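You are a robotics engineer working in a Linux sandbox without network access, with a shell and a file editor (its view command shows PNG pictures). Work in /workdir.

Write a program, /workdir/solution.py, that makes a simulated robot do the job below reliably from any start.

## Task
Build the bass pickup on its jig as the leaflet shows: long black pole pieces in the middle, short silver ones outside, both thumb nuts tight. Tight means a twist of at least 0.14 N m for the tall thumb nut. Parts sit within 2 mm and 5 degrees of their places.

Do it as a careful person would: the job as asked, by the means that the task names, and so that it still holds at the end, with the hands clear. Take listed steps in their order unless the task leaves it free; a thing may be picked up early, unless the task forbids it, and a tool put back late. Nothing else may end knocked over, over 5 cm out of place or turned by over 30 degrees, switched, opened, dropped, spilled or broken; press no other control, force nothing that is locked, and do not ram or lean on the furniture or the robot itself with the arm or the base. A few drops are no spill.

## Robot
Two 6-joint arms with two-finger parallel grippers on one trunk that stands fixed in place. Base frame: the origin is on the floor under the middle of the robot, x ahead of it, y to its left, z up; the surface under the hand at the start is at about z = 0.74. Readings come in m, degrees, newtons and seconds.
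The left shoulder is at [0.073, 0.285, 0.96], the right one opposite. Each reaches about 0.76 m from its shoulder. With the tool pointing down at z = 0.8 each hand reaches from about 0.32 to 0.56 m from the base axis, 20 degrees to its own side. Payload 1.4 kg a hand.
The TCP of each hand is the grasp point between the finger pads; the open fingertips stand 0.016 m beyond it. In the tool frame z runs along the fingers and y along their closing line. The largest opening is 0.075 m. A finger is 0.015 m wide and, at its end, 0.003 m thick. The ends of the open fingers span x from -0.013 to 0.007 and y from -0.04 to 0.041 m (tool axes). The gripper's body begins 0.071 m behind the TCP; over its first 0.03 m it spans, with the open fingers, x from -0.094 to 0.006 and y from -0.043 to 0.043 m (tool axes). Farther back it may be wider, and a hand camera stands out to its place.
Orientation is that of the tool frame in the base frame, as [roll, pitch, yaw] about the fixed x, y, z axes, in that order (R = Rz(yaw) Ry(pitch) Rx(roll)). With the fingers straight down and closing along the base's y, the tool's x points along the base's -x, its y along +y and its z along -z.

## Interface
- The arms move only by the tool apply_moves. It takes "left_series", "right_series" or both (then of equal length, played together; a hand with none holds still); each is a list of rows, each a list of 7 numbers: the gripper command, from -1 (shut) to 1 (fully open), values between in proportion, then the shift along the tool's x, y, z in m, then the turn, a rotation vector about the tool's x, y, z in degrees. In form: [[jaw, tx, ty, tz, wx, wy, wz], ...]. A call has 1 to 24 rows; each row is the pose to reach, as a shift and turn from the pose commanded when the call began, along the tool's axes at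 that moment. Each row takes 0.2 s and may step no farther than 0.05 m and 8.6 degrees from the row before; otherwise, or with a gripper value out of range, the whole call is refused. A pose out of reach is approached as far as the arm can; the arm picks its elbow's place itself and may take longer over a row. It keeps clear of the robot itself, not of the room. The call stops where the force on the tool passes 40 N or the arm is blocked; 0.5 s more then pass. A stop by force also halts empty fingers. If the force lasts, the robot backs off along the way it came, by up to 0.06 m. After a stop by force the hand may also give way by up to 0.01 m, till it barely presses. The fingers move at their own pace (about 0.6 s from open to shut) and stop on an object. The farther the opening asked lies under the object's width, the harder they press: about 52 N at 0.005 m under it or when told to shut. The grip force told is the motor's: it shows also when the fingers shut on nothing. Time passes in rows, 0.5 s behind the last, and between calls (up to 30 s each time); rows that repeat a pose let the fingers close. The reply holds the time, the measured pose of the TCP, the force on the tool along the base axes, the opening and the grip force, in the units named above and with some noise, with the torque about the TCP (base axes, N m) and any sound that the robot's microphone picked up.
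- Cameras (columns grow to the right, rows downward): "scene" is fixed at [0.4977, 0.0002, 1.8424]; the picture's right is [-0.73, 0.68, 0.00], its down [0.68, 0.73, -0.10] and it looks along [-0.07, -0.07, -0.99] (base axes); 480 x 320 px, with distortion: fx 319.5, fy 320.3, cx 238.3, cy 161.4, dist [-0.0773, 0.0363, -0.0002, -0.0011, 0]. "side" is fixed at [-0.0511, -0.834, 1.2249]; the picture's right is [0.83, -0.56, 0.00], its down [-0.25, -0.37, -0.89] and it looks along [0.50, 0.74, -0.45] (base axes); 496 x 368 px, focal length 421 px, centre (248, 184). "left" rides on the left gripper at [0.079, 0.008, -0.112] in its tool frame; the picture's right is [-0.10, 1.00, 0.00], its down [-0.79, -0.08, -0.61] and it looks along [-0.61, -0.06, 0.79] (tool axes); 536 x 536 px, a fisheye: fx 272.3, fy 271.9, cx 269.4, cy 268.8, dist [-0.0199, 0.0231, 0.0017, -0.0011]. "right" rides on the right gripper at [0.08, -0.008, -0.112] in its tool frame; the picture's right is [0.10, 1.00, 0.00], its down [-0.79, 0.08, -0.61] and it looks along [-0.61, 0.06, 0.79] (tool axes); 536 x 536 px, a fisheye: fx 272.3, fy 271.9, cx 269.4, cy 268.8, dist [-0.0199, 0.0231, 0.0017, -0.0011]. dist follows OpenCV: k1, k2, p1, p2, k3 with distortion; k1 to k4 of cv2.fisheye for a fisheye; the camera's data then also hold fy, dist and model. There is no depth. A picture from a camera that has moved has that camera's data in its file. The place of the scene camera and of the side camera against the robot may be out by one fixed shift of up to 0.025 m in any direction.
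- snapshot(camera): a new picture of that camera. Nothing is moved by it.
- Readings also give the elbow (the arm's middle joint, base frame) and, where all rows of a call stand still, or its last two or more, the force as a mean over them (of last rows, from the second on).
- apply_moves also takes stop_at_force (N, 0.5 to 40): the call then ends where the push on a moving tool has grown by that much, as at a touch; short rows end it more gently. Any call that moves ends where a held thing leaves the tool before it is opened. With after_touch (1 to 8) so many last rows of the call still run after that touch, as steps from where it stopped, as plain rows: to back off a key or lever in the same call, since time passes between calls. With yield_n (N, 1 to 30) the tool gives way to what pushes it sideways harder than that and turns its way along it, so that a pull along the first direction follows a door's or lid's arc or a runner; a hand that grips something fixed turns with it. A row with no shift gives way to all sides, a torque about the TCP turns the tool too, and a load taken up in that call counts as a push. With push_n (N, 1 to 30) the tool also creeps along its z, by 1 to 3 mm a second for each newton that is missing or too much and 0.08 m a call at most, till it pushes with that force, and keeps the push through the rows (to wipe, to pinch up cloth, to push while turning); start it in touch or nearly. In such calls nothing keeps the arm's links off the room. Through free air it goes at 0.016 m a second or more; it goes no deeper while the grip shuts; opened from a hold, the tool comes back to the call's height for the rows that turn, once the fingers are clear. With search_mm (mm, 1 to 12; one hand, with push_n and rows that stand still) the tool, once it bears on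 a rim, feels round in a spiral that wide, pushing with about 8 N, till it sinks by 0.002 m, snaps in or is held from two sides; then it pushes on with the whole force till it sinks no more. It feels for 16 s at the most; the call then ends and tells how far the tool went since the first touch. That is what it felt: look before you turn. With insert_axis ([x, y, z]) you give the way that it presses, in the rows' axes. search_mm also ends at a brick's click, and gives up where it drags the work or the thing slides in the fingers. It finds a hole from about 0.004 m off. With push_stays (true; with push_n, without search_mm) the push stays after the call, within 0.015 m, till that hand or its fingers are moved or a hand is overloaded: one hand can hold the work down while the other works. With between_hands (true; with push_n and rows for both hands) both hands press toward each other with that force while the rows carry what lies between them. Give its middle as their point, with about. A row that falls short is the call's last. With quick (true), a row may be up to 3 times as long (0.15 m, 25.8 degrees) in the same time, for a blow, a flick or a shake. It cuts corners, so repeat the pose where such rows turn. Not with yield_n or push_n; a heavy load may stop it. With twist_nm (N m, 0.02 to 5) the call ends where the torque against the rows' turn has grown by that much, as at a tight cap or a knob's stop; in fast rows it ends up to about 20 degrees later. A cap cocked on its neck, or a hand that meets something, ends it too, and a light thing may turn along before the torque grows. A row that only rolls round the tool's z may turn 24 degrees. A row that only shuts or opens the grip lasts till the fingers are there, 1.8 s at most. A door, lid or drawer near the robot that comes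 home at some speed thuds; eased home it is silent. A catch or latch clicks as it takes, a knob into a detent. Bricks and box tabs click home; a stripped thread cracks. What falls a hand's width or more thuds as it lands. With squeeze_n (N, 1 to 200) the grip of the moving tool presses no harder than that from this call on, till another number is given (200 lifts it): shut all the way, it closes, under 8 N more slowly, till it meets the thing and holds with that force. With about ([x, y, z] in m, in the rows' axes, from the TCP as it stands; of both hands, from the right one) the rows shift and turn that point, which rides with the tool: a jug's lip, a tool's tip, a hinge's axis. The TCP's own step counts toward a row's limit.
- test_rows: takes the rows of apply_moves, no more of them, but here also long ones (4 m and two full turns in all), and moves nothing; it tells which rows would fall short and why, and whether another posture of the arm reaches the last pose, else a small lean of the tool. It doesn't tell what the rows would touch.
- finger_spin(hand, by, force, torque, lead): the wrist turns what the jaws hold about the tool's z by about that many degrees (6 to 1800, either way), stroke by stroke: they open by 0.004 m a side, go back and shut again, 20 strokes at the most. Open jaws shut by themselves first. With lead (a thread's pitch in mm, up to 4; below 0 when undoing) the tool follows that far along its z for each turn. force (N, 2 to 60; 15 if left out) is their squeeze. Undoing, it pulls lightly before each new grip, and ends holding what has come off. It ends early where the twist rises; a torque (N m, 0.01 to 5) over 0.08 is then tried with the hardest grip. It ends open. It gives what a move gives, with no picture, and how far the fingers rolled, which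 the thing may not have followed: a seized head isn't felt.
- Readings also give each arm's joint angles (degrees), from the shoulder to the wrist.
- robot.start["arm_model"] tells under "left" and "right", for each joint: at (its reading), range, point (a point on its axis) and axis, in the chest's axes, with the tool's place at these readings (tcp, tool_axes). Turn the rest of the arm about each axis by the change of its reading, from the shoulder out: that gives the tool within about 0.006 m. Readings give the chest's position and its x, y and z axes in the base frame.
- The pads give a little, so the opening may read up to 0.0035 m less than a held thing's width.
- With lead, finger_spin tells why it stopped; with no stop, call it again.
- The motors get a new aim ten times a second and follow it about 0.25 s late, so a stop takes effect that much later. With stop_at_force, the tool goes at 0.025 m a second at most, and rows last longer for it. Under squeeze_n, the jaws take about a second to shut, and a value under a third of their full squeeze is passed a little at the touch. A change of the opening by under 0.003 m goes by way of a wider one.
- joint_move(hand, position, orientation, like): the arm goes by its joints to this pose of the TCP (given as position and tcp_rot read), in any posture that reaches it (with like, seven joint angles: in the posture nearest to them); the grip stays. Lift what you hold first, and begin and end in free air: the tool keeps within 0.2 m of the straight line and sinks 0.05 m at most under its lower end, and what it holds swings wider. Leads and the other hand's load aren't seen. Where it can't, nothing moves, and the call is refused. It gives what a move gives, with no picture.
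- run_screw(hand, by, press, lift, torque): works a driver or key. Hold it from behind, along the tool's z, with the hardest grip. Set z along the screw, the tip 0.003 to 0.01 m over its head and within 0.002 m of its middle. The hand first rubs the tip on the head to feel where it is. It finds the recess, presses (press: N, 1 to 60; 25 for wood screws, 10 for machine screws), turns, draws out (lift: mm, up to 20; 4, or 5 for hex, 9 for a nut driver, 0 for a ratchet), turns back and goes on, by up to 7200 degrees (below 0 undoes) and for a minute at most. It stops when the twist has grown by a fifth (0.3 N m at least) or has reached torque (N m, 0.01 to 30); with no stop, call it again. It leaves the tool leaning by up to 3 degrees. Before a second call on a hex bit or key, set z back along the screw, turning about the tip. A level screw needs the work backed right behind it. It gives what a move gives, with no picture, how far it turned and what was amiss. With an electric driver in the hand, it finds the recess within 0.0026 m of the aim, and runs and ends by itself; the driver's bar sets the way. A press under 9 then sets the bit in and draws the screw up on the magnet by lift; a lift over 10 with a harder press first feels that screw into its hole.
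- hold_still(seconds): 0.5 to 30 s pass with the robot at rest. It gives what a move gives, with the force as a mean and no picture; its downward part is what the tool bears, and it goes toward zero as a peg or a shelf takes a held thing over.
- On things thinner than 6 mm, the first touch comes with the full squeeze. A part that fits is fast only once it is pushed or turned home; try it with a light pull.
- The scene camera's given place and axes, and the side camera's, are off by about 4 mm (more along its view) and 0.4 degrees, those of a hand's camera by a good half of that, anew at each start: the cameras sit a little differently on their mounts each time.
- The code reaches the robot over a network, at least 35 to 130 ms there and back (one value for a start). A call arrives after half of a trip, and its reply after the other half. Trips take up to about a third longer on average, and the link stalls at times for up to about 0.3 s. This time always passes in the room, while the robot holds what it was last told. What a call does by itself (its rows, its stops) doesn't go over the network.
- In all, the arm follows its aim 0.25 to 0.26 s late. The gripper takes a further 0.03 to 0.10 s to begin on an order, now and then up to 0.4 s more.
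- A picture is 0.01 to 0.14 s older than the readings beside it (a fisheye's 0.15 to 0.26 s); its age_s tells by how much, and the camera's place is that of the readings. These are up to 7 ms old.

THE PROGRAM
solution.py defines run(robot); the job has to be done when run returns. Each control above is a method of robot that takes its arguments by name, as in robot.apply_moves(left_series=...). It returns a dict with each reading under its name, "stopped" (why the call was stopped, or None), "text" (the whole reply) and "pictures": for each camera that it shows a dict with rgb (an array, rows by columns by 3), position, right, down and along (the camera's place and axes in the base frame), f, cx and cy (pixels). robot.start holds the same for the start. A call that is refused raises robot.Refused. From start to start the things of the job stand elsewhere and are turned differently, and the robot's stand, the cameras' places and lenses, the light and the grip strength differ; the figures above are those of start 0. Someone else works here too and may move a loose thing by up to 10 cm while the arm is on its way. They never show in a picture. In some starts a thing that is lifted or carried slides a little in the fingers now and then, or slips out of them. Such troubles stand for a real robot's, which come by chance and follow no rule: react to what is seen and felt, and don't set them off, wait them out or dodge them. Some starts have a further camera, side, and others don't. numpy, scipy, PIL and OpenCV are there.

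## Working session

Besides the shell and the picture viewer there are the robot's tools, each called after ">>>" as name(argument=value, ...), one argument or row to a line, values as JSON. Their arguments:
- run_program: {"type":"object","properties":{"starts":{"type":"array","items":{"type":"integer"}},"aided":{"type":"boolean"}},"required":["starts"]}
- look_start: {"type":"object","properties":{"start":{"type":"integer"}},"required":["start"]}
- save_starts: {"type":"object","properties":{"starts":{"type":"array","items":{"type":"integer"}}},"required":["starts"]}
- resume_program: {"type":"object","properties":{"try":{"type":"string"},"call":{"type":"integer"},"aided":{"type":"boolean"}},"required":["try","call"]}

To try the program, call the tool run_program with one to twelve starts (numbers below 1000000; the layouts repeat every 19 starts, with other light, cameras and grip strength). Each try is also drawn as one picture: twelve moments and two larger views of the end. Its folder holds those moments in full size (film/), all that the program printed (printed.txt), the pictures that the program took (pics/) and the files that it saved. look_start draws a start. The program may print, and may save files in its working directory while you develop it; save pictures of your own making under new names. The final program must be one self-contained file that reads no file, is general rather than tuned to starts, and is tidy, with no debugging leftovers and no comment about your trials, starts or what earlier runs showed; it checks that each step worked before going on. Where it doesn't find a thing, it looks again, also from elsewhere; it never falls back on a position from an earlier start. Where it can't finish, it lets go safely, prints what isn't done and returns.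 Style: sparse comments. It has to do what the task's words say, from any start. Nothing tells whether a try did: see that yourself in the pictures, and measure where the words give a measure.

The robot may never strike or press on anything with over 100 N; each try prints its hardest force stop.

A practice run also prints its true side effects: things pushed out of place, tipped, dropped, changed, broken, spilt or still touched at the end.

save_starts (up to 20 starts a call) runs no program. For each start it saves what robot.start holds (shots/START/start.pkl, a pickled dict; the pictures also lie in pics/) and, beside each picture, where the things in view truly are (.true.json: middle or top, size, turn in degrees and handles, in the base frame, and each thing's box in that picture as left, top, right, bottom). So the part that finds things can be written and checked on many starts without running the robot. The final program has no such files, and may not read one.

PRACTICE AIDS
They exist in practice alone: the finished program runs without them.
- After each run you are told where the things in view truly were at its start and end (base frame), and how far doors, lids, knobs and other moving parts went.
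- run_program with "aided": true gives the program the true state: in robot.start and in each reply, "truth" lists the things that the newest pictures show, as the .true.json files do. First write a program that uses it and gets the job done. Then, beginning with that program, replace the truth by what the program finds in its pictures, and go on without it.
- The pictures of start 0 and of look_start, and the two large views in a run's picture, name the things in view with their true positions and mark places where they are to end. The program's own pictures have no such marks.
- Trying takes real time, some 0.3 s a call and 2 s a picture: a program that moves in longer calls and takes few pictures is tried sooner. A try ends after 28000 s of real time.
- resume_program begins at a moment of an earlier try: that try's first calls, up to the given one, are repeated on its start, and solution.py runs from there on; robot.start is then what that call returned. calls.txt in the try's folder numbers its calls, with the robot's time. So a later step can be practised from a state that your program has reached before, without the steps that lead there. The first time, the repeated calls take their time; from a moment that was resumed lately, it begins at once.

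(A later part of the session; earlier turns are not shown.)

```bash
cd /workdir; cat src/a_geom.py src/b_shape.py
```

```text
"""Builds the two-coil bass pickup on its jig."""
import collections
import contextlib
import itertools

import cv2
import numpy as np
from scipy import fft, ndimage
from scipy.spatial import ConvexHull
from scipy.spatial.transform import Rotation

cv2.setNumThreads(1)
MM = 0.001
DEG = np.pi / 180
TABLE = 0.74
UP = np.array([0.0, 0.0, 1.0])
UNITS = np.array([MM] * 3 + [DEG] * 3)
SIDE = {"left": -1, "right": 1}


# ---------------------------------------------------------------- frames

def turn(vector):
    return cv2.Rodrigues(np.asarray(vector, float))[0]


def turn_of(R):
    return Rotation.from_matrix(R[:3, :3]).as_rotvec()


def rot(axis, degrees):
    return turn(np.eye(3)["xyz".index(axis)] * degrees * DEG)


def frame(p=(0, 0, 0), R=None):
    T = np.eye(4)
    T[:3, 3] = p
    if R is not None:
        T[:3, :3] = R
    return T


def inv(T):
    R = T[:3, :3].T
    return frame(-R @ T[:3, 3], R)


def apply(T, points):
    return np.asarray(points, float) @ T[:3, :3].T + T[:3, 3]


def twist(x):
    return frame(x[:3], turn(x[3:]))


def untwist(T):
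    return np.r_[T[:3, 3], turn_of(T)]


def adjoint(T):
    A = np.zeros((6, 6))
    A[:3, :3] = A[3:, 3:] = T[:3, :3]
    A[:3, 3:] = np.cross(T[:3, 3], T[:3, :3].T).T
    return A


def shifted(T, by):
    return frame(T[:3, 3] + by, T[:3, :3])


def raised(T, mm):
    return shifted(T, UP * mm * MM)


def place(x=0.0, y=0.0, z=0.0, yaw=0.0):
    """A level frame from mm and degrees."""
    return frame(np.array([x, y, z]) * MM, rot("z", yaw))


def levelled(T, z):
    return frame((*T[:2, 3], z), rot("z", yaw_of(T)))


def yaw_of(T):
    return np.arctan2(T[1, 0], T[0, 0]) / DEG


def tilt_of(T):
    return np.arccos(np.clip(T[2, 2], -1, 1)) / DEG


def wrap(degrees, period=360):
    return (degrees + period / 2) % period - period / 2


def norm(v):
    return float(np.linalg.norm(v))


def unit(v):
    return v / (np.linalg.norm(v, axis=-1, keepdims=True) + 1e-12)


def sigmas(*values):
    """Covariance of a pose from six standard deviations in mm and degrees."""
    return np.diag((np.array(values, float) * UNITS) ** 2)


def spread(xy, z, tilt, yaw):
    return sigmas(xy, xy, z, tilt, tilt, yaw)
# ---------------------------------------------------------------- shapes

class Slab:
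    """An upright prism with rounded corners and round holes, given in mm."""

    def __init__(self, length, width, corner, bottom, top, at=(0, 0), holes=(), rims="tb", flanked=True):
        self.half = np.array([length, width]) * MM / 2
        self.r = min(corner * MM, *self.half)
        self.z0, self.z1 = bottom * MM, top * MM
        self.at = np.array(at, float) * MM
        self.holes = [(np.array(h[:2]) * MM, h[2] * MM / 2) for h in holes]
        self.rims, self.flanked = rims, flanked

    def distance(self, xy, holes=True):
        q = np.abs(xy - self.at) - (self.half - self.r)
        d = np.hypot(np.maximum(q[..., 0], 0), np.maximum(q[..., 1], 0))
        d += np.minimum(np.maximum(q[..., 0], q[..., 1]), 0) - self.r
        for c, r in self.holes if holes else ():
            d = np.maximum(d, r - np.hypot(xy[..., 0] - c[0], xy[..., 1] - c[1]))
        return d

    def outline(self, step):
        """Runs of points with their outward normals."""
        core = self.half - self.r
        for k, sign in itertools.product((0, 1), (1, -1)):
            count = int(round(2 * core[1 - k] / step))
            if count:
                n = np.eye(2)[k] * sign
                along = ((np.arange(count) + 0.5) / count * 2 - 1) * core[1 - k]
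                yield self.at + n * self.half + np.outer(along, np.eye(2)[1 - k]), np.tile(n, (count, 1))
        arcs = [(self.at + core * s, self.r, s, 1) for s in QUADRANTS if self.r > 0]
        arcs += [(c, r, s, -1) for c, r in self.holes for s in QUADRANTS]
        for c, r, s, out in arcs:
            count = max(2, int(round(r * np.pi / 2 / step * 1.5)))
            a = (np.arange(count) + 0.5) / count * np.pi / 2
            n = np.c_[np.cos(a), np.sin(a)] * s
            yield c + r * n, n * out

    def flanks(self, eye):
        """Upright edges that show from the eye."""
        core = self.half - self.r
        for s in QUADRANTS:
            c = self.at + core * s
            d = eye[:2] - c
            if self.r == 0:
                if (d * s).max() > 0:
                    yield c, s / np.sqrt(2)
            elif norm(d) > self.r:
                for side in (1, -1):
                    a = np.arctan2(d[1], d[0]) + side * np.arccos(self.r / norm(d))
                    n = np.array([np.cos(a), np.sin(a)])
                    if (n * s).min() >= 0:
                        yield c + self.r * n, n

    def blocks(self, points, eye, grow=0.0):
        d = eye - points
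        d[np.abs(d) < 1e-9] = 1e-9
        a = (np.r_[self.at - self.half, self.z0] - grow - points) / d
        b = (np.r_[self.at + self.half, self.z1] + grow - points) / d
        near = np.maximum(np.minimum(a, b).max(1), 0)
        far = np.minimum(np.maximum(a, b).min(1), 1)
        hit = near < far
        if hit.any():
            t = near[hit, None] + (far - near)[hit, None] * np.linspace(0.02, 0.98, 9)
            xy = points[hit, None, :2] + t[..., None] * d[hit, None, :2]
            hit[hit] = self.distance(xy).min(1) < grow
        return hit


QUADRANTS = [np.array(s, float) for s in itertools.product((1, -1), repeat=2)]


def disc(diameter, bottom, top, at=(0, 0), **more):
    return Slab(diameter, diameter, diameter, bottom, top, at, **more)


def mirrored(x, y):
    return sorted({(sx * x, sy * y) for sx in (1, -1) for sy in (1, -1)})


class Shape:
    """A part made of slabs: origin under its middle, x along it, z up."""

    def __init__(self, slabs, step=1.5):
        self.slabs, self.step = slabs, step * MM
        self.high = np.max([np.r_[s.at + s.half, s.z1] for s in slabs], 0)
        self.middle = np.array([0, 0, self.high[2] / 2])
        self.radius = norm(self.high - self.middle)
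        rows = []
        for slab in slabs:
            for xy, n in slab.outline(self.step):
                for rim, z, up in (("t", slab.z1, 1), ("b", slab.z0, -1)):
                    if rim not in slab.rims:
                        continue
                    keep = np.ones(len(xy), bool)
                    for other in slabs:
                        if other is not slab and other.z0 < z - up * 1e-5 < other.z1:
                            keep &= other.distance(xy + n * 1e-4, holes=False) > 0
                    one = np.ones(len(xy))
                    rows.append(np.c_[xy, z * one, n, 0 * one, up * one][keep])
        self.rims = np.vstack(rows)

    def edges(self, eye):
        """Points, tangents and outward directions of the edges that show from the eye."""
        p, n, up = self.rims[:, :3], self.rims[:, 3:6], self.rims[:, 6]
        facing = (((eye - p) * n).sum(1) > 0) | ((eye[2] - p[:, 2]) * up > 0)
        rows = [np.c_[p, np.cross(UP, n), n + np.outer(up, UP)][facing]]
        for slab in self.slabs:
            count = int((slab.z1 - slab.z0) / self.step * 1.5)
            if count > 1 and slab.flanked:
                z = slab.z0 + (np.arange(count) + 0.5) / count * (slab.z1 - slab.z0)
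                for xy, out in slab.flanks(eye):
                    row = np.tile(np.r_[xy, 0, UP, out, 0], (count, 1))
                    row[:, 2] = z
                    rows.append(row)
        rows = np.vstack(rows)
        rows = rows[~self.blocks(rows[:, :3] + rows[:, 6:9] * 0.12 * MM, eye)]
        return rows[:, :3], rows[:, 3:6], rows[:, 6:9]

    def blocks(self, points, eye, grow=0.0):
        hidden = np.zeros(len(points), bool)
        for slab in self.slabs:
            hidden |= slab.blocks(points, eye, grow)
        return hidden

    def clearance(self, points):
        """How far the points are from the part, if they come down from above."""
        above = np.min([np.maximum(s.distance(points[..., :2], holes=False), points[..., 2] - s.z1) for s in self.slabs], 0)
        return np.maximum(above, min(s.z0 for s in self.slabs) - 3 * MM - points[..., 2])


class Jaws:
    """The fingers and the gripper's body in the tool frame, as the hand's camera sees them."""
    middle, radius = np.zeros(3), 1.0

    def __init__(self, width):
        inner, tip, kink, corner = (6.5, 0, 15.2), (6.5, 2.6, 15.2), (6.5, 7.35, -11.45), (6.45, 20.2, -42)
        heel, back = (-10.84, -0.23, 8), (-54.9, 2.78, -40)
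        waist = [kink, (6.5, 0, -11.45), (-22, 0, -11.45), (-15, 7.35, -11.45)]
        blocks = [waist + [inner, tip, heel, (-1, 0, 15.2), (-1, 1.5, 15.2)],
                  waist + [corner, back, (6.5, 4, -56), (6.5, 27, -56), (-60, 0, -56), (-60, 20, -56)]]
        lines = [(tip, kink, 0.1, 0.9, 16), (kink, corner, 0.08, 0.85, 24), (inner, tip, 0.3, 0.7, 3),
                 (heel, back, 0.1, 0.8, 30)]
        self.hulls = [ConvexHull(np.array(list(itertools.product((-94, 6), (-47, 47), (-56, -200)))) * MM).equations]
        rows = []
        for side in (1, -1):
            def put(p):
                return (np.array(p, float) * MM + [0, width / 2, 0]) * [1, side, 1]
            for a, b, start, end, count in lines:
                a, b = put(a), put(b)
                rows.append(np.c_[a + np.outer(np.linspace(start, end, count), b - a), np.tile(unit(b - a), (count, 1))])
            self.hulls += [ConvexHull(put(block)).equations for block in blocks]
        self.rows = np.vstack(rows)

    def edges(self, eye):
        return self.rows[:, :3], self.rows[:, 3:], np.zeros((len(self.rows), 3))

    def blocks(self, points, eye, grow=0.0):
        hidden = np.zeros(len(points), bool)
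        for planes in self.hulls:
            a, b = points @ planes[:, :3].T + planes[:, 3] - grow, planes[:, :3] @ eye + planes[:, 3] - grow
            t = a / np.where(np.abs(a - b) < 1e-12, 1e-12, a - b)
            hidden |= np.where(a > 0, np.where(b > 0, 2, t), 0).max(1) < np.where(b > 0, t, 1).min(1)
        return hidden


# ---------------------------------------------------------------- the parts

def bores(places, diameter):
    return [(*p, diameter) for p in places]


STUDS, PINS = mirrored(60, 0), mirrored(39.5, 16)
INNER, OUTER = mirrored(9.5, 16), mirrored(28.5, 16)
RACK_HOLES = mirrored(15, 17) + mirrored(45, 17)
COIL_HOLES = bores(mirrored(9.5, 0) + mirrored(28.5, 0), 10)
JIG_TOP, STUD_TOP, PLATE_TOP, PIN_TOP = 20.0, 34.8, 1.6, 19.0


def pole(length):
    return Shape([disc(9.5, 1, length - 1, rims=""), disc(8.9, 0.6, length - 0.6)], 1.0)


SHAPES = {
    "jig": Shape([Slab(184.1, 79.8, 0, 2, JIG_TOP)] + [disc(4.8, JIG_TOP, STUD_TOP, p) for p in STUDS]
                 + [disc(6.8, JIG_TOP, 21.1, p, rims="t") for p in mirrored(82, 29.8)], 2.0),
    "tray": Shape([Slab(130, 170.4, 0, 0, 5.4)]
                  + [Slab(4.7, 21.7, 0, 5.4, 14, (x, 63.6)) for x in (-45, -20, 20, 45)]
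                  + [Slab(5.7, w, 0, 5.4, 14, (x, y)) for x in (-25, 25) for y, w in ((20.6, 23.6), (-39.7, 49.8))], 2.5),
    "rack": Shape([Slab(121.8, 61.9, 4, 5, 12.1, holes=bores(RACK_HOLES, 10.6), rims="t"),
                   Slab(121.8, 61.9, 0, 0, 5, rims="b")], 2.0),
    "leaflet": Shape([Slab(420, 281, 0, -60, 0, rims="t", flanked=False)], 6.0),
    "plate": Shape([Slab(98, 59, 4.2, 0, PLATE_TOP), Slab(137, 17.1, 6.1, 0, PLATE_TOP, holes=bores(STUDS, 5.5))]
                   + [disc(2.5, PLATE_TOP, PIN_TOP, p) for p in PINS]
                   + [Slab(6, 1.5, 0, PLATE_TOP, 4.8, p) for p in mirrored(19, 11.7)]),
    "spacer": Shape([Slab(48, 8, 0, 0, 5.9, holes=bores(mirrored(16, 0), 3.3))], 1.0),
    "bar": Shape([Slab(69, 21, 0, 0, 6)], 1.2),
    "coil": Shape([Slab(90, 20.7, 9.1, 11.4, 12.6, holes=COIL_HOLES + bores(mirrored(39.5, 0), 3.6), rims="t"),
                   Slab(88, 18.7, 9.1, 1.2, 11.4, holes=COIL_HOLES, rims=""), Slab(90, 20.7, 9.1, 0, 1.2, rims="b")]),
    "long pole": pole(28),
    "short pole": pole(25),
    "shell": Shape([Slab(98.1, 59.1, 4.2, 0, 21.5, holes=bores(INNER + OUTER, 10.4)),
                    Slab(137, 17.1, 6.2, 0, 3, holes=bores(STUDS, 5.5))]),
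    "nut": Shape([disc(11.5, 0, 19), disc(20, 19, 28.5)], 1.2),
}
```

```bash
cd /workdir; cat src/c_view.py src/d_world.py
```

```text
# ---------------------------------------------------------------- pictures

class View:
    """A picture with its lens; T is the camera's pose in the room."""

    def __init__(self, picture):
        self.rgb = np.asarray(picture["rgb"], np.float32)
        self.focal = np.array([picture["f"], picture.get("fy", picture["f"])])
        self.centre = np.array([picture["cx"], picture["cy"]])
        self.dist = np.r_[picture.get("dist", []), np.zeros(5)]
        self.fisheye = picture.get("model") == "fisheye"
        u, _, vt = np.linalg.svd(np.array([picture["right"], picture["down"], picture["along"]], float).T)
        self.T = frame(picture["position"], u @ vt)
        self.slopes = {}

    def lens(self, p):
        x, y, z, k = p[..., 0], p[..., 1], p[..., 2], self.dist
        if self.fisheye:
            r = np.hypot(x, y) + 1e-12
            a = np.arctan2(r, z)
            s = a * a
            scale = a * (1 + s * (k[0] + s * (k[1] + s * (k[2] + s * k[3])))) / r
            return np.stack([x * scale, y * scale], -1) * self.focal + self.centre
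        z = np.maximum(z, 1e-3)
        x, y = x / z, y / z
        s = x * x + y * y
        scale = 1 + s * (k[0] + s * (k[1] + s * k[4]))
        u = x * scale + 2 * k[2] * x * y + k[3] * (s + 2 * x * x)
        v = y * scale + 2 * k[3] * x * y + k[2] * (s + 2 * y * y)
        return np.stack([u, v], -1) * self.focal + self.centre

    def rays(self, uv):
        x = (uv - self.centre) / self.focal
        a = np.linalg.norm(x, axis=-1, keepdims=True)
        return np.concatenate([unit(x) * np.sin(a), np.cos(a)], -1)

    def within(self, uv, border=4):
        rows, cols = self.rgb.shape[:2]
        ok = (uv >= border).all(-1) & (uv[..., 0] < cols - 1 - border) & (uv[..., 1] < rows - 1 - border)
        if self.fisheye:
            ok &= np.linalg.norm(uv - self.centre, axis=-1) < 1.1 * self.focal[0] - border
        return ok

    def sample(self, uv, image=None, how=cv2.INTER_CUBIC):
        image = self.rgb if image is None else image
        return cv2.remap(image, np.ascontiguousarray(uv, np.float32), None, how, borderMode=cv2.BORDER_REPLICATE)

    def slope(self, blur):
        """The colour gradient's tensor, scaled so that all clear edges count alike."""
        if blur not in self.slopes:
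            image = cv2.GaussianBlur(np.sqrt(self.rgb + 8), (0, 0), blur)
            gx, gy = (cv2.Sobel(image, -1, *d, ksize=1) for d in ((1, 0), (0, 1)))
            xx, xy, yy = (cv2.transform(a * b, np.ones((1, 3))) for a, b in ((gx, gx), (gx, gy), (gy, gy)))
            self.slopes[blur] = np.dstack([xx, xy, yy]) / (xx + yy + (0.9 / blur) ** 2)[..., None]
        return self.slopes[blur]


class Outline:
    """The edge points of a shape that a picture can show, in the shape's own frame."""

    def __init__(self, view, shape, pose, screens=()):
        """pose takes the shape to the camera; screens are (shape, pose in the camera) that may hide it."""
        self.view = view
        p, t, out = shape.edges(inv(pose)[:3, 3])
        probe = apply(pose, p + out * 0.12 * MM)
        keep = view.within(view.lens(probe))
        for other, T in screens:
            back = inv(T)
            keep[keep] = ~other.blocks(apply(back, probe[keep]), back[:3, 3], 0.8 * MM * isinstance(other, Jaws))
        self.p, self.t = p[keep], t[keep]

    def project(self, pose):
        """Pixels, their normals, and how the pixels move with a twist of the shape."""
        p, e = apply(pose, self.p), 1e-5
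        uv = self.view.lens(p)
        by_shift = np.stack([self.view.lens(p + e * pose[:3, k]) - uv for k in range(3)], -1) / e
        by_turn = np.cross(self.p[:, None, :], by_shift)
        t = unit(np.einsum("nij,nj->ni", by_shift, self.t))
        return uv, np.c_[t[:, 1], -t[:, 0]], np.concatenate([by_shift, by_turn], -1)

    def reach(self, pose, cov):
        """How many pixels the edges may be off."""
        J = self.project(pose)[2]
        return np.sqrt(np.einsum("nia,ab,nib->", J, cov, J) / len(J))

    def search(self, pose, cov, tries):
        """The pose within cov whose edges lie best on the picture's, by narrowing random search."""
        uv, n, J = self.project(pose)
        pick = RNG.permutation(len(uv))[:220]
        uv, n, J = uv[pick], n[pick], J[pick]
        weights = np.c_[n[:, 0] ** 2, 2 * n[:, 0] * n[:, 1], n[:, 1] ** 2].astype(np.float32)
        root = np.linalg.cholesky(cov)
        J = J @ root
        reach, axes = np.linalg.eigh(np.einsum("nia,nib->ab", J, J) / len(uv))
        reach = np.sqrt(np.maximum(reach, 1e-9))
        J = (J @ axes).reshape(-1, 6).T.astype(np.float32)
        x = RNG.normal(size=(tries, 6)) * 1.2
        x[0] = 0
        for blur in (3.0, 3.0, 2.0, 2.0, 1.2, 1.2, 1.2):
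            if blur > 1.2 and reach[-1] < blur:
                continue
            at = uv.astype(np.float32) + (x.astype(np.float32) @ J).reshape(len(x), -1, 2)
            score = np.einsum("hnk,nk->h", self.view.sample(at, self.view.slope(blur), cv2.INTER_LINEAR), weights)
            score = score / len(uv) - 0.004 * (x ** 2).sum(1)
            best = x[np.argsort(-score)[:int(tries / 100 * blur)]]
            noise = RNG.normal(size=(tries // 3, 6)) * np.minimum(0.5 * blur / reach, 0.6)
            x = np.vstack([best, best[RNG.integers(len(best), size=len(noise))] + noise])
        return pose @ twist(root @ axes @ x[0])

    def profiles(self, uv, n, reach):
        """Offsets along the normals and the sharp edges' strength at each."""
        s = np.arange(-reach - 0.5, reach + 0.51, 0.25)
        line = uv[:, None] + s[None, :, None] * n[:, None]
        t = np.c_[-n[:, 1], n[:, 0]][:, None]
        colour = sum(self.view.sample(line + k * t) for k in (-0.8, 0, 0.8)) / 3
        step = np.linalg.norm(colour[:, 4:] - colour[:, :-4], axis=-1)
        return s[2:-2], step / np.sqrt(colour[:, 2:-2].mean(-1).clip(0) + 30)

    def peaks(self, uv, n, reach):
        s, g = self.profiles(uv, n, reach)
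        a, b, c = g[:, :-2], g[:, 1:-1], g[:, 2:]
        top = (b > a) & (b >= c)
        where = s[1:-1] + 0.125 * (a - c) / np.where(top, a - 2 * b + c, -1)
        strength = np.where(top, b * b / (b * b + 1.0), 0) * (b / (g.max(1, keepdims=True) + 1e-6)) ** 0.5
        order = np.argsort(-strength, 1)[:, :3]
        return np.take_along_axis(where, order, 1), np.take_along_axis(strength, order, 1)

    def refine(self, pose, prior, cov, widths):
        """Draws the edges onto the picture's. Gives the pose, its covariance and each point's weight."""
        uv, n, J = self.project(pose)
        J = np.einsum("ni,nia->na", n, J)
        where, strength = self.peaks(uv, n, 2 * widths[0])
        info, offset, x = np.linalg.inv(cov), untwist(inv(prior) @ pose), np.zeros(6)
        rows = np.arange(len(uv))
        for width in np.repeat(widths, 2):
            w = strength * np.exp(-0.5 * ((where - (J @ x)[:, None]) / width) ** 2)
            k = w.argmax(1)
            w, target = w[rows, k], where[rows, k]
            A = J.T * w / EDGE_NOISE ** 2
            x = np.linalg.solve(A @ J + info, A @ target - info @ offset)
        self.weight, self.miss = w, target - J @ x
        return pose @ twist(x), np.linalg.inv(A @ J + info), w


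EDGE_NOISE = 1.0
RNG = np.random.default_rng(0)


Match = collections.namedtuple("Match", "pose cov quality outline")


def fit(view, shape, prior, cov, screens=(), tries=1200, guess=None):
    """The shape's pose in the camera, its covariance, and the share of its edges that were found."""
    pose = prior if guess is None else guess
    for stage in range(4):
        outline = Outline(view, shape, pose, screens)
        if len(outline.p) < 12:
            return Match(prior, cov, 0.0, outline)
        if stage < 2:
            reach = outline.reach(pose, cov)
            if reach > (1.0, 6.0)[stage]:
                pose = outline.search(pose, cov * (1, 3 / reach)[stage] ** 2, int(tries * np.clip(reach / 5, 0.4, 4)))
        else:
            pose, after, weight = outline.refine(pose, prior, cov, ((2, 1.4, 1, 0.7, 0.5), (1, 0.7, 0.5, 0.4))[stage - 2])
    return Match(pose, after, float(weight.mean()), outline)


class Template:
    """The edges that a part shows from above when it rests in one way, for a search over the table."""

    def __init__(self, shape, rest, height, cell, yaws=(0, 180)):
        self.rest, self.z, self.cell = rest, height * MM, cell * MM
        p, t, _ = shape.edges(apply(inv(rest), UP * 5))
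        p, t = apply(rest, p), t @ rest[:3, :3].T
        keep = (np.abs(t[:, 2]) < 0.5) & (np.abs(p[:, 2] - self.z) < 8 * MM)
        self.p = p[keep, :2] / self.cell
        way = np.exp(2j * np.arctan2(t[keep, 0], -t[keep, 1]))
        weight = 1 / (1 + 0.9 * (way * way.mean().conj()).real)
        self.taps = way.conj() * weight / weight.sum()
        self.half = int(np.linalg.norm(self.p, axis=1).max()) + 2
        self.yaws = np.arange(*yaws, 1.7 / self.half / DEG)

    def field(self, view, mask, xs, ys):
        """The picture's edge directions on a grid at the template's height, and how well it shows each cell."""
        camera = view.camera().T
        grid = np.stack(np.broadcast_arrays(xs[:, None], ys, TABLE + self.z), -1)
        p = apply(inv(camera), grid).astype(np.float32)
        uv = view.lens(p)
        image = cv2.GaussianBlur(np.sqrt(view.sample(uv, how=cv2.INTER_LINEAR) + 8), (0, 0), 0.8)
        gx, gy = (cv2.Sobel(image, -1, *d, ksize=1) for d in ((0, 1), (1, 0)))
        xx, xy, yy = (cv2.transform(a * b, np.ones((1, 3))) for a, b in ((gx, gx), (gx, gy), (gy, gy)))
        near = 0.25 ** 2 / np.einsum("ijk,ijk->ij", p, p)
        weight = view.sample(uv, mask, cv2.INTER_LINEAR) * near ** 3 * ((camera[2, 3] - TABLE) / 0.25) ** 3
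        return (xx - yy + 2j * xy) / (xx + yy + 0.15) * weight, weight

    def spots(self, views, masks, box, count, blur=0.7):
        """The best places within the box (x0, x1, y0, y1), as (score, frame)."""
        pad = self.half * self.cell
        xs, ys = (np.arange(a - pad, b + pad + self.cell, self.cell) for a, b in (box[:2], box[2:]))
        size = fft.next_fast_len(len(xs)), fft.next_fast_len(len(ys))
        field, weight = np.zeros(size, np.complex64), np.full(size, 0.01, np.float32)
        for view, mask in zip(views, masks):
            camera = view.camera().T
            i, j = (np.flatnonzero(np.abs(axis - camera[k, 3]) < 1.3 * (camera[2, 3] - TABLE) + 0.05)
                    for k, axis in enumerate((xs, ys)))
            if min(len(i), len(j)) > 4:
                f, w = self.field(view, mask, xs[i], ys[j])
                field[i[0]:i[-1] + 1, j[0]:j[-1] + 1] += f
                weight[i[0]:i[-1] + 1, j[0]:j[-1] + 1] += w
        spectrum = ndimage.fourier_gaussian(fft.fft2(field / weight), blur)
        best, turned = np.full(size, -1, np.float32), np.zeros(size, np.float32)
        for yaw in self.yaws:
            kernel = np.zeros(size, np.complex64)
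            i, j = np.round(self.p @ rot("z", yaw)[:2, :2].T).astype(int).T
            np.add.at(kernel, (-i, -j), self.taps * np.exp(-2j * yaw * DEG))
            score = fft.ifft2(spectrum * fft.fft2(kernel)).real
            turned[score > best] = yaw
            best = np.maximum(best, score)
        inner = np.s_[self.half:len(xs) - self.half, self.half:len(ys) - self.half]
        best, turned, found = best[inner].copy(), turned[inner], []
        for _ in range(count):
            i, j = np.unravel_index(best.argmax(), best.shape)
            T = frame((xs[i + self.half], ys[j + self.half], TABLE), rot("z", turned[i, j]))
            found.append((float(best[i, j]), T @ self.rest))
            cv2.circle(best, (int(j), int(i)), max(6, self.half // 2), -1, -1)
        return found


def lying(radius, length, slope=0.0):
    """A round part on its side; the radius is that of its lower end."""
    T = frame(UP * radius * MM * np.cos(slope * DEG), rot("y", 90 - slope))
    return shifted(T, [-length * MM / 2, 0, 0])


def templates(kind, *rests):
    return kind, [Template(SHAPES[kind], *rest) for rest in rests]


TEMPLATES = dict([
    templates("jig", (place(), JIG_TOP, 3, (55, 125))),
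    templates("leaflet", (frame(UP * 0.132, rot("x", 70)), 0, 5, (-125, -55))),
    templates("tray", (place(), 7, 3, (0, 360))),
    templates("rack", (place(), 12, 2.5)),
    templates("shell", (place(), 21.5, 2.5)),
    templates("plate", (place(), 3, 2.5)),
    templates("coil", (place(), 12.6, 2)),
    templates("bar", (place(), 6, 2)),
    templates("spacer", (place(), 6, 1.5)),
    templates("nut", (place(), 28.5, 1.5, (0, 1)), (lying(5.75, 28.5, 12.6), 9, 2, (0, 360))),
    templates("long pole", (place(), 27.5, 1.5, (0, 1)), (lying(4.75, 28), 5, 1.5)),
    templates("short pole", (place(), 24.5, 1.5, (0, 1)), (lying(4.75, 25), 5, 1.5))])


# ---------------------------------------------------------------- what is known

STATES = 312
PICTURE_ERROR = spread(0.06, 0.06, 0.05, 0.04)


class Pose:
    """A frame, and how it changes with the errors of all that is estimated."""

    def __init__(self, T, H):
        self.T, self.H = T, H

    def __matmul__(self, other):
        if isinstance(other, Pose):
            return Pose(self.T @ other.T, adjoint(inv(other.T)) @ self.H + other.H)
        return Pose(self.T @ other, adjoint(inv(other)) @ self.H)

    def inv(self):
        return Pose(inv(self.T), -adjoint(self.T) @ self.H)


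def known(T):
    return Pose(T, np.zeros((6, STATES)))


class World:
    """One Kalman filter over the arms' errors, the cameras' mounts and the things' poses."""

    def __init__(self):
        self.P = np.zeros((STATES, STATES))
        self.owners, self.things, self.refuted, self.used = [], [], [], 0
        self.cameras = collections.deque(Frame(self, np.eye(4), np.zeros((6, 6))) for _ in range(16))
        self.free = [Thing(self) for _ in range(26)]

    def allot(self, owner, cov):
        at = slice(self.used, self.used + len(cov))
        self.used = at.stop
        self.P[at, at] = cov
        self.owners.append(owner)
        return at

    def cov(self, pose):
        return pose.H @ self.P @ pose.H.T

    def learn(self, pose, before, T, after):
        """The pose, so far known within before, is found to be T within after."""
        gain = np.linalg.solve(before, pose.H @ self.P).T
        change = gain @ untwist(inv(pose.T) @ T)
        self.P -= gain @ (before - after) @ gain.T
        self.P = (self.P + self.P.T) / 2
        for owner in self.owners:
            owner.correct(change[owner.at])

    def assume(self, pose, T, cov):
        before = self.cov(pose) + PICTURE_ERROR * 0.01
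        gain = before @ np.linalg.inv(before + cov)
        self.learn(pose, before, pose.T @ twist(gain @ untwist(inv(pose.T) @ T)), before - gain @ before)

    def keep(self, view):
        """Makes a picture usable after its arm has moved on."""
        camera = self.cameras[0]
        self.cameras.rotate()
        camera.put(view.camera(), 0.0)
        view.camera = lambda: camera.pose
        return view

    def add(self, kind, pose, cov, parent=None):
        thing = self.free.pop()
        thing.kind, thing.shape, thing.seat, thing.fresh = kind, SHAPES[kind], None, False
        thing.put(pose, cov, parent)
        self.things.append(thing)
        return thing

    def forget(self, thing):
        for child in [t for t in self.things if t.parent is thing]:
            self.forget(child)
        thing.put(known(np.eye(4)), 0.0)
        self.things.remove(thing)
        self.free.append(thing)

    @contextlib.contextmanager
    def supposing(self):
        """What is learnt within is unlearnt afterwards."""
        P, states = self.P.copy(), [dict(vars(owner)) for owner in self.owners]
        things, free = list(self.things), list(self.free)
        yield
        self.P, self.things, self.free = P, things, free
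        for owner, state in zip(self.owners, states):
            vars(owner).update(state)

    def all(self, *kinds):
        return [t for t in self.things if t.kind in kinds]

    def screens(self, camera, thing, T):
        """What may hide the thing at T in the camera."""
        back, centre = inv(camera.T), apply(T, thing.shape.middle)
        found = []
        for other in self.things:
            U = back @ other.T
            c = apply(U, other.shape.middle)
            if other is not thing and (
                    norm(unit(c) - unit(centre)) < 1.3 * (other.shape.radius / norm(c) + thing.shape.radius / norm(centre))):
                found.append((other.shape, U))
        return found

    def match(self, view, thing, slack=0.0, guess=None):
        seen = view.camera().inv() @ thing.pose
        before = self.cov(seen) + PICTURE_ERROR + slack
        screens = view.screens + self.screens(view.camera(), thing, seen.T)
        return seen, before, fit(view, thing.shape, seen.T, before, screens, guess=guess)

    def observe(self, view, thing, *slacks, least=0.35, gain=0.06, guess=None):
        """Corrects the estimate by the thing's edges; the slacks say how it may have moved. Gives the quality."""
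        seen, before, best = self.match(view, thing, guess=guess)
        taken = None
        for slack in slacks:
            if best.quality < 0.72:
                wider = self.match(view, thing, slack)
                if wider[2].quality > max(best.quality + gain, least):
                    (seen, before, best), taken = wider, slack
        if best.quality < least:
            return best.quality
        if taken is not None:
            thing.loosen(taken)
        if (np.abs(untwist(inv(seen.T) @ best.pose)) > np.array([3, 3, 3, 1.5, 1.5, 1.5]) * UNITS).any():
            self.learn(seen, before, best.pose, before)
            seen = view.camera().inv() @ thing.pose
            before = self.cov(seen) + PICTURE_ERROR
            pose, after, _ = best.outline.refine(best.pose, seen.T, before, (0.7, 0.5, 0.4))
            best = best._replace(pose=pose, cov=after)
        self.learn(seen, before, best.pose, best.cov)
        return best.quality


class Frame:
    """An estimated frame: in the room, in a hand or on another thing."""

    def __init__(self, world, T, cov):
        self.world, self.local, self.parent = world, T, None
        self.at = world.allot(self, cov)

    def correct(self, change):
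        self.local = self.local @ twist(change)

    @property
    def pose(self):
        own = known(self.local)
        own.H[:, self.at] = np.eye(6)
        return self.parent.pose @ own if self.parent else own

    @property
    def T(self):
        return self.parent.T @ self.local if self.parent else self.local

    def loosen(self, cov):
        self.world.P[self.at, self.at] += cov

    def put(self, pose, cov, parent=None):
        """From now on it is at this pose, give or take cov, and moves with its parent."""
        P = self.world.P
        pose = parent.pose.inv() @ pose if parent else pose
        across = pose.H @ P
        own = across @ pose.H.T + cov
        P[self.at], P[:, self.at] = across, across.T
        P[self.at, self.at] = own
        self.local, self.parent = pose.T, parent


class Thing(Frame):
    def __init__(self, world):
        super().__init__(world, np.eye(4), np.zeros((6, 6)))
        self.kind = self.shape = self.seat = self.fresh = None

    @property
    def centre(self):
        return apply(self.T, self.shape.middle)
```

```bash
cd /workdir; cat src/e_arm.py src/f_plan.py
```

```text
# ---------------------------------------------------------------- the arms

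LOWEST = np.array([-148, -88, 30, -88, 2, -118.0])
HIGHEST = np.array([173, 118, 175, 88, 178, 118.0])
WRIST = np.array([[0, 0, 1.0], [0, 1, 0], [-1, 0, 0]])
LINKS = [(0.02, 0, 0), (0, 0, 0.264), (0.245, 0, 0.06), (0.074, 0, 0), (0, 0, 0), (0.1663, 0, -0.044)]
BACKLASH = np.array([0.16, 0.04, 0.02, 0.02, 0.08, 0.1])
FRICTION = np.array([0.4, 1.0, 0.9, 0.6, 0.5, 0.6])
NUDGE_ERROR = np.array([0.06, 0.1, 0.15, 0.08, 0.08, 0.1])
# What to expect, and how surely: each joint's offset, its give under load and its backlash, then the shoulder's pose.
ARM_ERRORS = np.array([np.r_[0, 0.5, -0.6, 0.5, 0, 0, 0, -0.7, -0.5, -6.4, -1, 0, np.zeros(10), -0.74, 0],
                       np.r_[0.5, 0.6, 0.6, 2.4, 1.7, 2.4, 0.01, 0.5, 1, 1.7, 2, 1, BACKLASH, 20, 20, 20, 0.25, 0.3, 0.01]])
SUBSETS = np.array(list(itertools.product((0, 1), repeat=6)), float)


def shoulder(side):
    return np.array([0.06, -0.3 * side, 0.96])


def forward(side, q):
    """The tool's frame, and its twist for a degree of each joint."""
    axes = np.array([(0, 0, side), (0, 1, 0), (0, 1, 0), (0, 1, 0), (0, 0, -side), (side, 0, 0)], float)
    R, p, lines = np.eye(3), shoulder(side), []
    for axis, angle, link in zip(axes, q - np.array([0, 0, 90, 0, 90, 0]), LINKS):
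        lines.append(np.r_[p, R @ axis])
        R = R @ turn(axis * angle * DEG)
        p = p + R @ link
    R, lines = R @ WRIST, np.array(lines)
    return frame(p, R), np.c_[np.cross(lines[:, 3:], p - lines[:, :3]) @ R, lines[:, 3:] @ R].T * DEG


def inverse(side, T):
    """Joint angles for one or many tool frames. Out of reach, the elbow comes out straight."""
    R = T[..., :3, :3]
    w = T[..., :3, 3] - R @ [0.044, 0, 0.1663] - shoulder(side)
    a = np.arctan2(w[..., 1], w[..., 0])
    c, s = np.cos(a)[..., None], np.sin(a)[..., None]
    M = R @ WRIST.T
    ahead, across = c * M[..., 0, :] + s * M[..., 1, :], c * M[..., 1, :] - s * M[..., 0, :]
    pitch = np.arctan2(-M[..., 2, 0], ahead[..., 0])
    x, z = np.hypot(w[..., 0], w[..., 1]) - 0.02 - 0.074 * np.cos(pitch), w[..., 2] + 0.074 * np.sin(pitch)
    d, upper, lower = np.hypot(x, z), 0.264, np.hypot(0.245, 0.06)
    lift = np.pi / 2 - np.arctan2(z, x) - np.arccos(np.clip((upper ** 2 + d * d - lower ** 2) / (2 * upper * d), -1, 1))
    elbow = np.arccos(np.clip((d * d - upper ** 2 - lower ** 2) / (2 * upper * lower), -1, 1)) + np.arctan2(0.06, 0.245)
    return np.stack([side * a, lift, elbow, pitch - lift - elbow + np.pi / 2,
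                     np.pi / 2 - side * np.arcsin(np.clip(across[..., 0], -1, 1)),
                     side * np.arctan2(-across[..., 2], across[..., 1])], -1) / DEG


def downward(yaw, pitch=0.0):
    """Fingers down, closing level, their tips leaning toward the yaw by the pitch."""
    return rot("z", yaw) @ rot("y", 180 - pitch)


def read_pose(reply, name):
    return frame(reply[name + "_position"], Rotation.from_euler("xyz", reply[name + "_tcp_rot"], degrees=True).as_matrix())


class Mishap(Exception):
    """A step went wrong and is to be tried again."""


class Arm:
    """Moves in true places; its joint readings are off by errors that the world's filter follows."""

    def __init__(self, robot, world, name):
        self.robot, self.world, self.name, self.side = robot, world, name, SIDE[name]
        self.error = ARM_ERRORS[0].copy()
        self.at = world.allot(self, np.diag(ARM_ERRORS[1] ** 2))
        self.friction = np.array([FRICTION, FRICTION])
        self.q, self.held, self.hold, self.opening, self.mounted = None, None, None, 0.075, False
        ahead = frame((0.43, -0.3 * self.side, 0.8), downward(0))
        self.locate(inverse(self.side, ahead))
        world.assume(self.pose, shifted(ahead, [1.5 * MM, 0, 0]), sigmas(1.4, 1.2, 1.4, 99, 99, 99))
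        self.q = None
        self.take(robot.start)
        self.sent = self.q.copy()
        view = View(robot.start["pictures"][name])
        self.mount = Frame(world, inv(read_pose(robot.start, name)) @ view.T, spread(2.3, 2.3, 0.15, 0.15))
        self.mount.parent = self

    def correct(self, change):
        self.error = self.error + change
        self.locate(self.q)

    def locate(self, q):
        self.q = q
        by_error = np.c_[np.eye(6), np.diag(self.load(q)), np.eye(6)]
        at_shoulder = frame(shoulder(self.side))
        self.base = at_shoulder @ twist(self.error[18:] * UNITS) @ inv(at_shoulder)
        T, self.J = forward(self.side, q + by_error @ self.error[:18])
        self.T = self.base @ T
        self.pose = known(self.T)
        self.pose.H[:, self.at] = np.c_[self.J @ by_error, adjoint(inv(T) @ at_shoulder) * UNITS]

    def load(self, q):
        T, J = forward(self.side, q)
        return T[2, :3] @ (J[:3] + np.cross(J[3:].T, [0, 0, -0.1]).T) / DEG

    def take(self, reply):
        self.reply, self.width = reply, reply[self.name + "_gripper_width"]
        q = np.array(reply[self.name + "_joint angles"], float)[[0, 1, 3, 4, 5, 6]]
        T, J = forward(self.side, q)
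        weight = 1 / (np.array([0.1] * 3 + [0.04] * 3) * UNITS)
        A = J * weight[:, None]
        q += np.linalg.solve(A.T @ A + np.eye(6) / 0.04 ** 2, A.T @ (untwist(inv(T) @ read_pose(reply, self.name)) * weight))
        if self.q is not None:
            moved, P, i = q - self.q, self.world.P, np.arange(self.at.start, self.at.stop)
            self.error[12:18] = np.clip(self.error[12:18] - moved * (np.abs(moved) > 0.06), -BACKLASH, BACKLASH)
            keep = np.where(np.abs(moved) > 2 * BACKLASH + 0.1, 0, 0.8)
            P[i[12:18]] *= keep[:, None]
            P[:, i[12:18]] *= keep
            P[i[12:18], i[12:18]] += (0.3 * BACKLASH + 0.02) ** 2
            P[i[:6], i[:6]] += 0.006 ** 2 * (np.abs(moved) + np.abs(moved).mean())
        self.locate(q)

    def ideal(self, T):
        return inverse(self.side, inv(self.base) @ T)

    def angles(self, T):
        """The joint readings at which the tool truly is at T."""
        q = self.ideal(T)
        return q - self.error[:6] - self.error[6:12] * self.load(q)

    def margin(self, T):
        q = self.ideal(T) - self.error[:6]
        return np.minimum(q - LOWEST, HIGHEST - q).min(-1)

    def call(self, series, **options):
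        reply = self.robot.apply_moves(**{self.name + "_series": series}, **options)
        self.take(reply)
        if reply["stopped"]:
            self.sent = self.q.copy()
        return reply["stopped"]

    def send(self, rows, opening=None, **options):
        """Sends joint angles, a row for each. Gives the reason if the robot stopped."""
        self.opening = self.opening if opening is None else opening
        rows = np.clip(rows, LOWEST - [0, 0, 12, 0, 0, 0], HIGHEST)
        way = [self.sent]
        for q in rows:
            x = untwist(inv(forward(self.side, way[-1])[0]) @ forward(self.side, q)[0])
            size = max(norm(x[:3]) / 0.048, norm(x[3:]) / (8.4 * DEG))
            way += [q] if size < 1 else list(np.linspace(way[-1], q, int(np.abs(q - way[-1]).max() / 1.5) + 3)[1:])
        for i in range(1, len(way), 24):
            back = inv(forward(self.side, self.sent)[0])
            moves = [untwist(back @ forward(self.side, q)[0]) / np.array([1] * 3 + [DEG] * 3) for q in way[i:i + 24]]
            self.sent = way[i + len(moves) - 1]
            stopped = self.call([[self.jaw(), *map(float, move)] for move in moves], **options)
            if stopped:
                return stopped

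    def jaw(self):
        return float(np.clip(self.opening / 0.0375 - 1, -1, 1))

    def play(self, rows, opening=None, **options):
        stopped = self.send(rows, opening, **options)
        if stopped:
            raise Mishap(stopped.split(";")[0])

    def feel(self):
        """The robot's own spiral search for a hole, straight down."""
        self.call([[self.jaw(), 0, 0, 0, 0, 0, 0]] * 2, push_n=4, search_mm=3, insert_axis=[float(v) for v in -self.T[2, :3]])
        self.sent = self.q.copy()

    def steps(self, waypoints, speed=1.0):
        """Rows that lead through the waypoints, in steps that the robot takes."""
        way = np.array([self.sent, *waypoints])
        way = np.vstack([np.linspace(a, b, int(np.abs(b - a).max() / 3) + 2)[:-1] for a, b in zip(way, way[1:])] + [way[-1]])
        frames = [forward(self.side, q)[0] for q in way]
        x = np.array([untwist(inv(a) @ b) for a, b in zip(frames, frames[1:])])
        cost = np.maximum(np.linalg.norm(x[:, :3], axis=1) / 0.042, np.linalg.norm(x[:, 3:], axis=1) / (8 * DEG)) / speed
        done = np.r_[0, np.cumsum(cost + 1e-9)]
        at = np.linspace(0, done[-1], int(done[-1]) + 2)[1:]
        return np.stack([np.interp(at, done, way[:, j]) for j in range(6)], 1)

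    def drag(self, direction):
        """How far the command has to lead for the joints to move."""
        return np.where(direction > 0, self.friction[0], -self.friction[1]) * (direction != 0)

    def go(self, *frames, speed=1.0, opening=None):
        """Through the frames by the joints, leading each joint by its friction."""
        goals = [self.angles(T) for T in frames]
        rows = self.steps(goals, speed)
        last = goals[-1] - (goals[-2] if len(goals) > 1 else self.q)
        direction = np.sign(last) * (np.abs(last) > 0.3)
        lead = goals[-1] + self.drag(direction) * 0.85
        self.play([*rows[:-1], goals[-1], lead, lead, goals[-1]], opening)
        self.adapt(direction * (np.abs(last) > 2), goals[-1] - self.q, 0.3)

    def adapt(self, direction, short, rate):
        for k, sign in enumerate((1, -1)):
            change = np.clip(sign * short, -0.5, 0.5) * rate * (direction == sign)
            self.friction[k] = np.clip(self.friction[k] + change, 0.3 * FRICTION, 2.5 * FRICTION)

    def line(self, T, speed=0.5, opening=None):
        x = untwist(inv(self.T) @ T)
        count = int(norm(x[:3]) / 0.015) + 1
        self.go(*[self.T @ twist(x * (i + 1) / count) for i in range(count)], speed=speed, opening=opening)

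    def nudge(self, change):
        """Small joint moves: a short kick frees a joint from its friction for a moment."""
        direction = np.sign(change)
        change = change + (direction * BACKLASH + self.error[12:18]).clip(-2 * BACKLASH, 2 * BACKLASH) * (direction != 0)
        goal, drag, far = self.q + change, self.drag(direction), np.abs(change) > 0.55
        kick = np.where(far, goal + 0.85 * drag, self.q + drag + 2.5 * change)
        rows = [*self.steps([np.where(far, kick, self.q)])] * int(far.any())
        self.play([*rows, kick, goal, goal])
        self.adapt(direction * ~far, goal - self.q, 0.6)

    def best_nudge(self, miss, by_joint):
        """The joint moves that leave the least error, given that each moved joint lands a little off."""
        A = by_joint[None] * SUBSETS[:, None, :]
        size = (by_joint ** 2).sum(0)
        change = np.linalg.solve(A.transpose(0, 2, 1) @ A + np.diag(0.003 * size + 1e-6), (miss @ A)[..., None])[..., 0]
        left = ((change @ by_joint.T - miss) ** 2).sum(1)
        scatter = SUBSETS * NUDGE_ERROR ** 2 + np.minimum(0.35 * np.abs(change), 0.2) ** 2
        k = np.argmin(left + 0.6 * scatter @ size)
        return change[k] * SUBSETS[k]

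    def settle(self, T, tolerance, tries=6):
        """Nudges the tool to T, within tolerances in mm and degrees along the room's axes."""
        for _ in range(tries):
            weigh = np.kron(np.eye(2), self.T[:3, :3]) / (np.array(tolerance) * UNITS)[:, None]
            miss = weigh @ untwist(inv(self.T) @ T)
            change = self.best_nudge(miss, weigh @ self.J)
            if np.abs(miss).max() < 1 or not change.any():
                return
            self.nudge(change)

    def grip(self, opening, **options):
        self.play([self.sent] * 2, opening, **options)

    def view(self, picture=None):
        view = View(picture or self.robot.snapshot(camera=self.name)["pictures"][self.name])
        view.camera = lambda: self.mount.pose
        view.screens = [(Jaws(self.width), inv(self.mount.local))]
        return view

    def find_mount(self, view):
        """The fingers in the picture tell where the camera sits on the hand."""
        seen = self.mount.pose.inv() @ self.pose
        before = self.world.cov(seen) + spread(0.25, 0.25, 0.05, 0.05)
        best = fit(view, Jaws(self.width), seen.T, before, tries=3000)
        self.mounted = best.quality > 0.6
        if self.mounted:
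            self.world.learn(seen, before, best.pose, best.cov)


# ---------------------------------------------------------------- grips

FINGERTIPS = np.array([(x, 0, 15.5) for x in (6.5, -1)]) * MM
TRAVEL = 0.845
ROUND = ("long pole", "short pole", "nut")
ALL_ROUND = range(0, 360, 30)

# Where the fingers take a part, which ways they may close there, its width there, how high over its underside
# the fingertips stay, and how poor the grip is. A rough grip serves only to move the part on the table.
Style = collections.namedtuple("Style", "at yaws width tip cost")
ROUGH, IN_HOLES = 1.5, 4.0
STYLES = {
    "plate": [Style((39.5, 0), (0, 180), 34.5, 5.5, 0)] + [Style((39.5, y), ALL_ROUND, 2.5, 6, ROUGH) for y in (16, -16)],
    "spacer": [Style((0, 0), (0,), 8, 0.8, 0), Style((0, 0), (90,), 48, 0.8, 1)],
    "bar": [Style((0, 0), (0,), 21, 1, 0), Style((22, 0), (0, 180), 21, 1, ROUGH), Style((0, 0), (90,), 69, 1, 2)],
    "coil": [Style((0, 0), (0,), 20.7, 1.5, 0), Style((26, 0), (0, 180), 20.7, 1.5, ROUGH),
             Style((0, 0), (90,), 47, 9, IN_HOLES)],
    "long pole": [Style((0, 0), (0,), 9.5, 16.5, 0)],
    "short pole": [Style((0, 0), (0,), 9.5, 14.5, 0)],
    "shell": [Style((0, 0), (0,), 59.1, 7, 0), Style((30, 0), (0, 180), 59.1, 4, ROUGH),
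              Style((0, 16), (90, 270), 46.6, 18, IN_HOLES)],
    "nut": [Style((0, 0), (0,), 20, 20.5, 0)],
}
Hold = collections.namedtuple("Hold", "style pad G")
Grip = collections.namedtuple("Grip", "cost arm hold like opening")
Way = collections.namedtuple("Way", "cost take put")


def holds(kind):
    """The ways to hold a part; G is the tool in the part's frame, pad is the point of the tool that pinches."""
    pad = np.array([0.5 if kind in ROUND or kind == "plate" else 2.5, 0, 12]) * MM
    for style, pitch in itertools.product(STYLES[kind], range(-50, 66, 5)):
        for yaw in style.yaws:
            R = downward(yaw, pitch)
            rise = ((pad - FINGERTIPS) @ R[2]).max()
            yield Hold(style, pad, frame(np.array([*style.at, style.tip]) * MM + UP * rise - R @ pad, R))


def likenesses(kind):
    """The turns after which a part looks the same."""
    turns = [place(yaw=yaw) for yaw in range(0, 360, 15 if kind in ROUND else 180)]
    flip = frame(2 * SHAPES[kind].middle, rot("x", 180))
    return np.array(turns + [flip @ T for T in turns if "pole" in kind])


def off_table(tools):
    """The tool frames, lifted where the fingertips would touch the table, and by how much."""
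    lift = np.maximum(0, TABLE + 0.7 * MM - tools[..., 2, 3] - (tools[..., 2, :3] @ FINGERTIPS.T).min(-1))
    tools = tools.copy()
    tools[..., 2, 3] += lift
    return tools, lift


def hand_points(opening):
    """Points on the hand in the tool frame, and the room that each needs."""
    points = []
    for z, back, thick in ((15.5, -1, 2.6), (12, -5.5, 3.2), (8, -11, 3.9), (3, -15.5, 4.8), (-4, -22, 6), (-12, -29, 7.4),
                           (-26, -42, 13.5), (-42, -57, 20), (-56, -70, 27)):
        for share, side in itertools.product(np.linspace(0, 1, 3 if z > 5 else 6), (1, -1)):
            for y in (0, thick + (2.6 - thick) * share * 0.7):
                points.append((6.5 + (back - 6.5) * share, side * (opening / 2 + y), z, max(0, 4 - z) * 0.08))
    points += [(x, y, z, 6) for x in np.linspace(-94, 6, 6) for y in np.linspace(-47, 47, 6) for z in (-60, -100)]
    points += [(x, y, -112, 6) for x in (25, 45) for y in (-12, 12)] + [(80, y, -112, 20) for y in (-8, 8)]
    points = np.array(points) * MM
    return points[:, :3], points[:, 3]


OPEN_HAND = hand_points(75)[0]


def room_for(points, need, things):
    """The least clearance, in mm, of points in the room from things given as (shape, frame)."""
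    room = 0.03
    for shape, T in things:
        local = apply(inv(T), points)
        near = np.linalg.norm(local - shape.middle, axis=1) < shape.radius + 0.04
        if near.any():
            room = min(room, (shape.clearance(local[near]) - need[near]).min())
    return room / MM


def effort(arm, tools):
    """How ill the tool frames suit the arm; infinite where it can't come down to them."""
    tools, lift = off_table(tools)
    high = tools.copy()
    high[..., 2, 3] += 0.03
    margin = np.minimum(arm.margin(tools), arm.margin(high))
    pitch, roll = np.arcsin(np.clip(-tools[..., 2, 0], -1, 1)) / DEG, np.arcsin(np.clip(tools[..., 2, 1], -1, 1)) / DEG
    cost = (np.maximum(0, 18 - margin) / 12) ** 2 + ((pitch - 8) / 35) ** 2 + (roll / 25) ** 2
    return np.where((margin > 1) & (lift < 3 * MM) & (tools[..., 2, 2] < -0.35), cost, np.inf)


class Planner:
    """Finds grips that take one part from place to place."""

    def __init__(self, world, arms, thing):
        self.arms, self.kind, self.shape = arms, thing.kind, thing.shape
        self.others = [(t.shape, t.T) for t in world.things if t is not thing]
        self.holds, self.likes = list(holds(thing.kind)), likenesses(thing.kind)
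        self.G = self.likes @ np.array([hold.G for hold in self.holds])[:, None]
        self.costs = np.array([hold.style.cost for hold in self.holds])

    def efforts(self, arm, T, seated):
        cost = effort(arm, T @ self.G)
        if seated:
            cost[self.costs >= ROUGH] = np.inf
            if self.kind == "nut":
                cost = np.max([np.roll(cost, k, 1) for k in range(7)], 0)
        return cost

    def grip(self, arm, h, T, efforts, seated=False):
        """The best grip with this hold that has room, or None."""
        hold, best = self.holds[h], None
        in_holes = hold.style.cost == IN_HOLES
        for k in np.argsort(efforts):
            if efforts[k] >= (best.cost if best else np.inf):
                break
            tool = off_table(T @ self.G[h, k])[0]
            for gap in (3.7,) if in_holes else (2.5,) if seated else (7, 4.5, 3):
                opening = min(hold.style.width + 2 * gap, 75)
                points, need = hand_points(opening)
                points = apply(tool, points)
                room = min(room_for(points + UP * 1.5 * MM, need, self.others),
                           room_for(points, need, [(self.shape, T)] * (not in_holes)) + 2,
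                           (points[:, 2] - TABLE - need).min() / MM + 3.3)
                cost = efforts[k] + (max(0, 4 - room) / 2.5) ** 2 + (0 if seated else (7 - gap) / 5)
                if room > 0.8 and (not best or cost < best.cost):
                    best = Grip(cost, arm, hold, self.likes[k], opening * MM)
                if room >= 4:
                    break
        return best

    def grips(self, T, seated, count):
        """Some of the best grips at T."""
        found = []
        for arm in self.arms:
            efforts = self.efforts(arm, T, seated)
            order = [h for h in np.argsort(efforts.min(1) + self.costs) if efforts[h].min() < np.inf]
            found += itertools.islice(filter(None, (self.grip(arm, h, T, efforts[h], seated) for h in order)), count)
        return found

    def direct(self, T, goal, seated=True):
        """The best way from T to the goal without letting go, or None."""
        options, best = [], None
        for arm in self.arms:
            here, there = self.efforts(arm, T, False), self.efforts(arm, goal, seated)
            bounds = here.min(1) + there.min(1) + self.costs
            options += [(bounds[h], arm, h, here[h], there[h]) for h in np.flatnonzero(bounds < np.inf)]
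        for bound, arm, h, here, there in sorted(options, key=lambda option: option[0]):
            if best and bound >= best.cost:
                break
            take = self.grip(arm, h, T, here)
            put = take and self.grip(arm, h, goal, there, seated)
            if put and (not best or take.cost + put.cost + self.costs[h] < best.cost):
                best = Way(take.cost + put.cost + self.costs[h], take, put)
        return best

    def free_places(self):
        """Frames on the table where the part has room."""
        outline = self.shape.rims[::max(1, len(self.shape.rims) // 40), :3]
        places = np.array([frame((x, y, TABLE), rot("z", yaw)) for x in np.arange(0.26, 0.58, 0.025)
                           for y in np.arange(-0.45, 0.48, 0.025) for yaw in range(0, 1 if self.kind in ROUND else 180, 30)])
        points = np.einsum("vij,nj->vni", places[:, :3, :3], outline * [1, 1, 0]) + places[:, None, :3, 3]
        room = np.full(len(places), 0.04)
        for shape, T in self.others:
            near = np.linalg.norm(places[:, :3, 3] - T[:3, 3], axis=1) < shape.radius + self.shape.radius + 0.05
            room[near] = np.minimum(room[near], shape.clearance(apply(inv(T), points[near] + UP * 3 * MM)).min(1, initial=1))
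        return places[room > 0.014], (0.04 - room[room > 0.014]) * 40

    def least_effort(self, grips, places):
        costs = [effort(g.arm, places[:, None] @ self.likes @ g.hold.G).min(1) + g.cost + g.hold.style.cost for g in grips]
        return np.min(costs + [np.full(len(places), np.inf)], 0)

    def staged(self, T, goal):
        """A way to a place on the table from which there is a good one to the goal, as (cost, way, place), or None."""
        places, cost = self.free_places()
        cost = cost + self.least_effort(self.grips(T, False, 5), places) + self.least_effort(self.grips(goal, True, 4), places)
        cost += np.linalg.norm(places[:, :3, 3] - T[:3, 3], axis=1) * 2
        found = []
        for v in np.argsort(cost)[:30]:
            first = cost[v] < np.inf and len(found) < 4 and self.direct(T, places[v], False)
            second = first and self.direct(places[v], goal)
            if second:
                found.append((first.cost + second.cost, first, places[v]))
        return min(found, key=lambda option: option[0], default=None)
```

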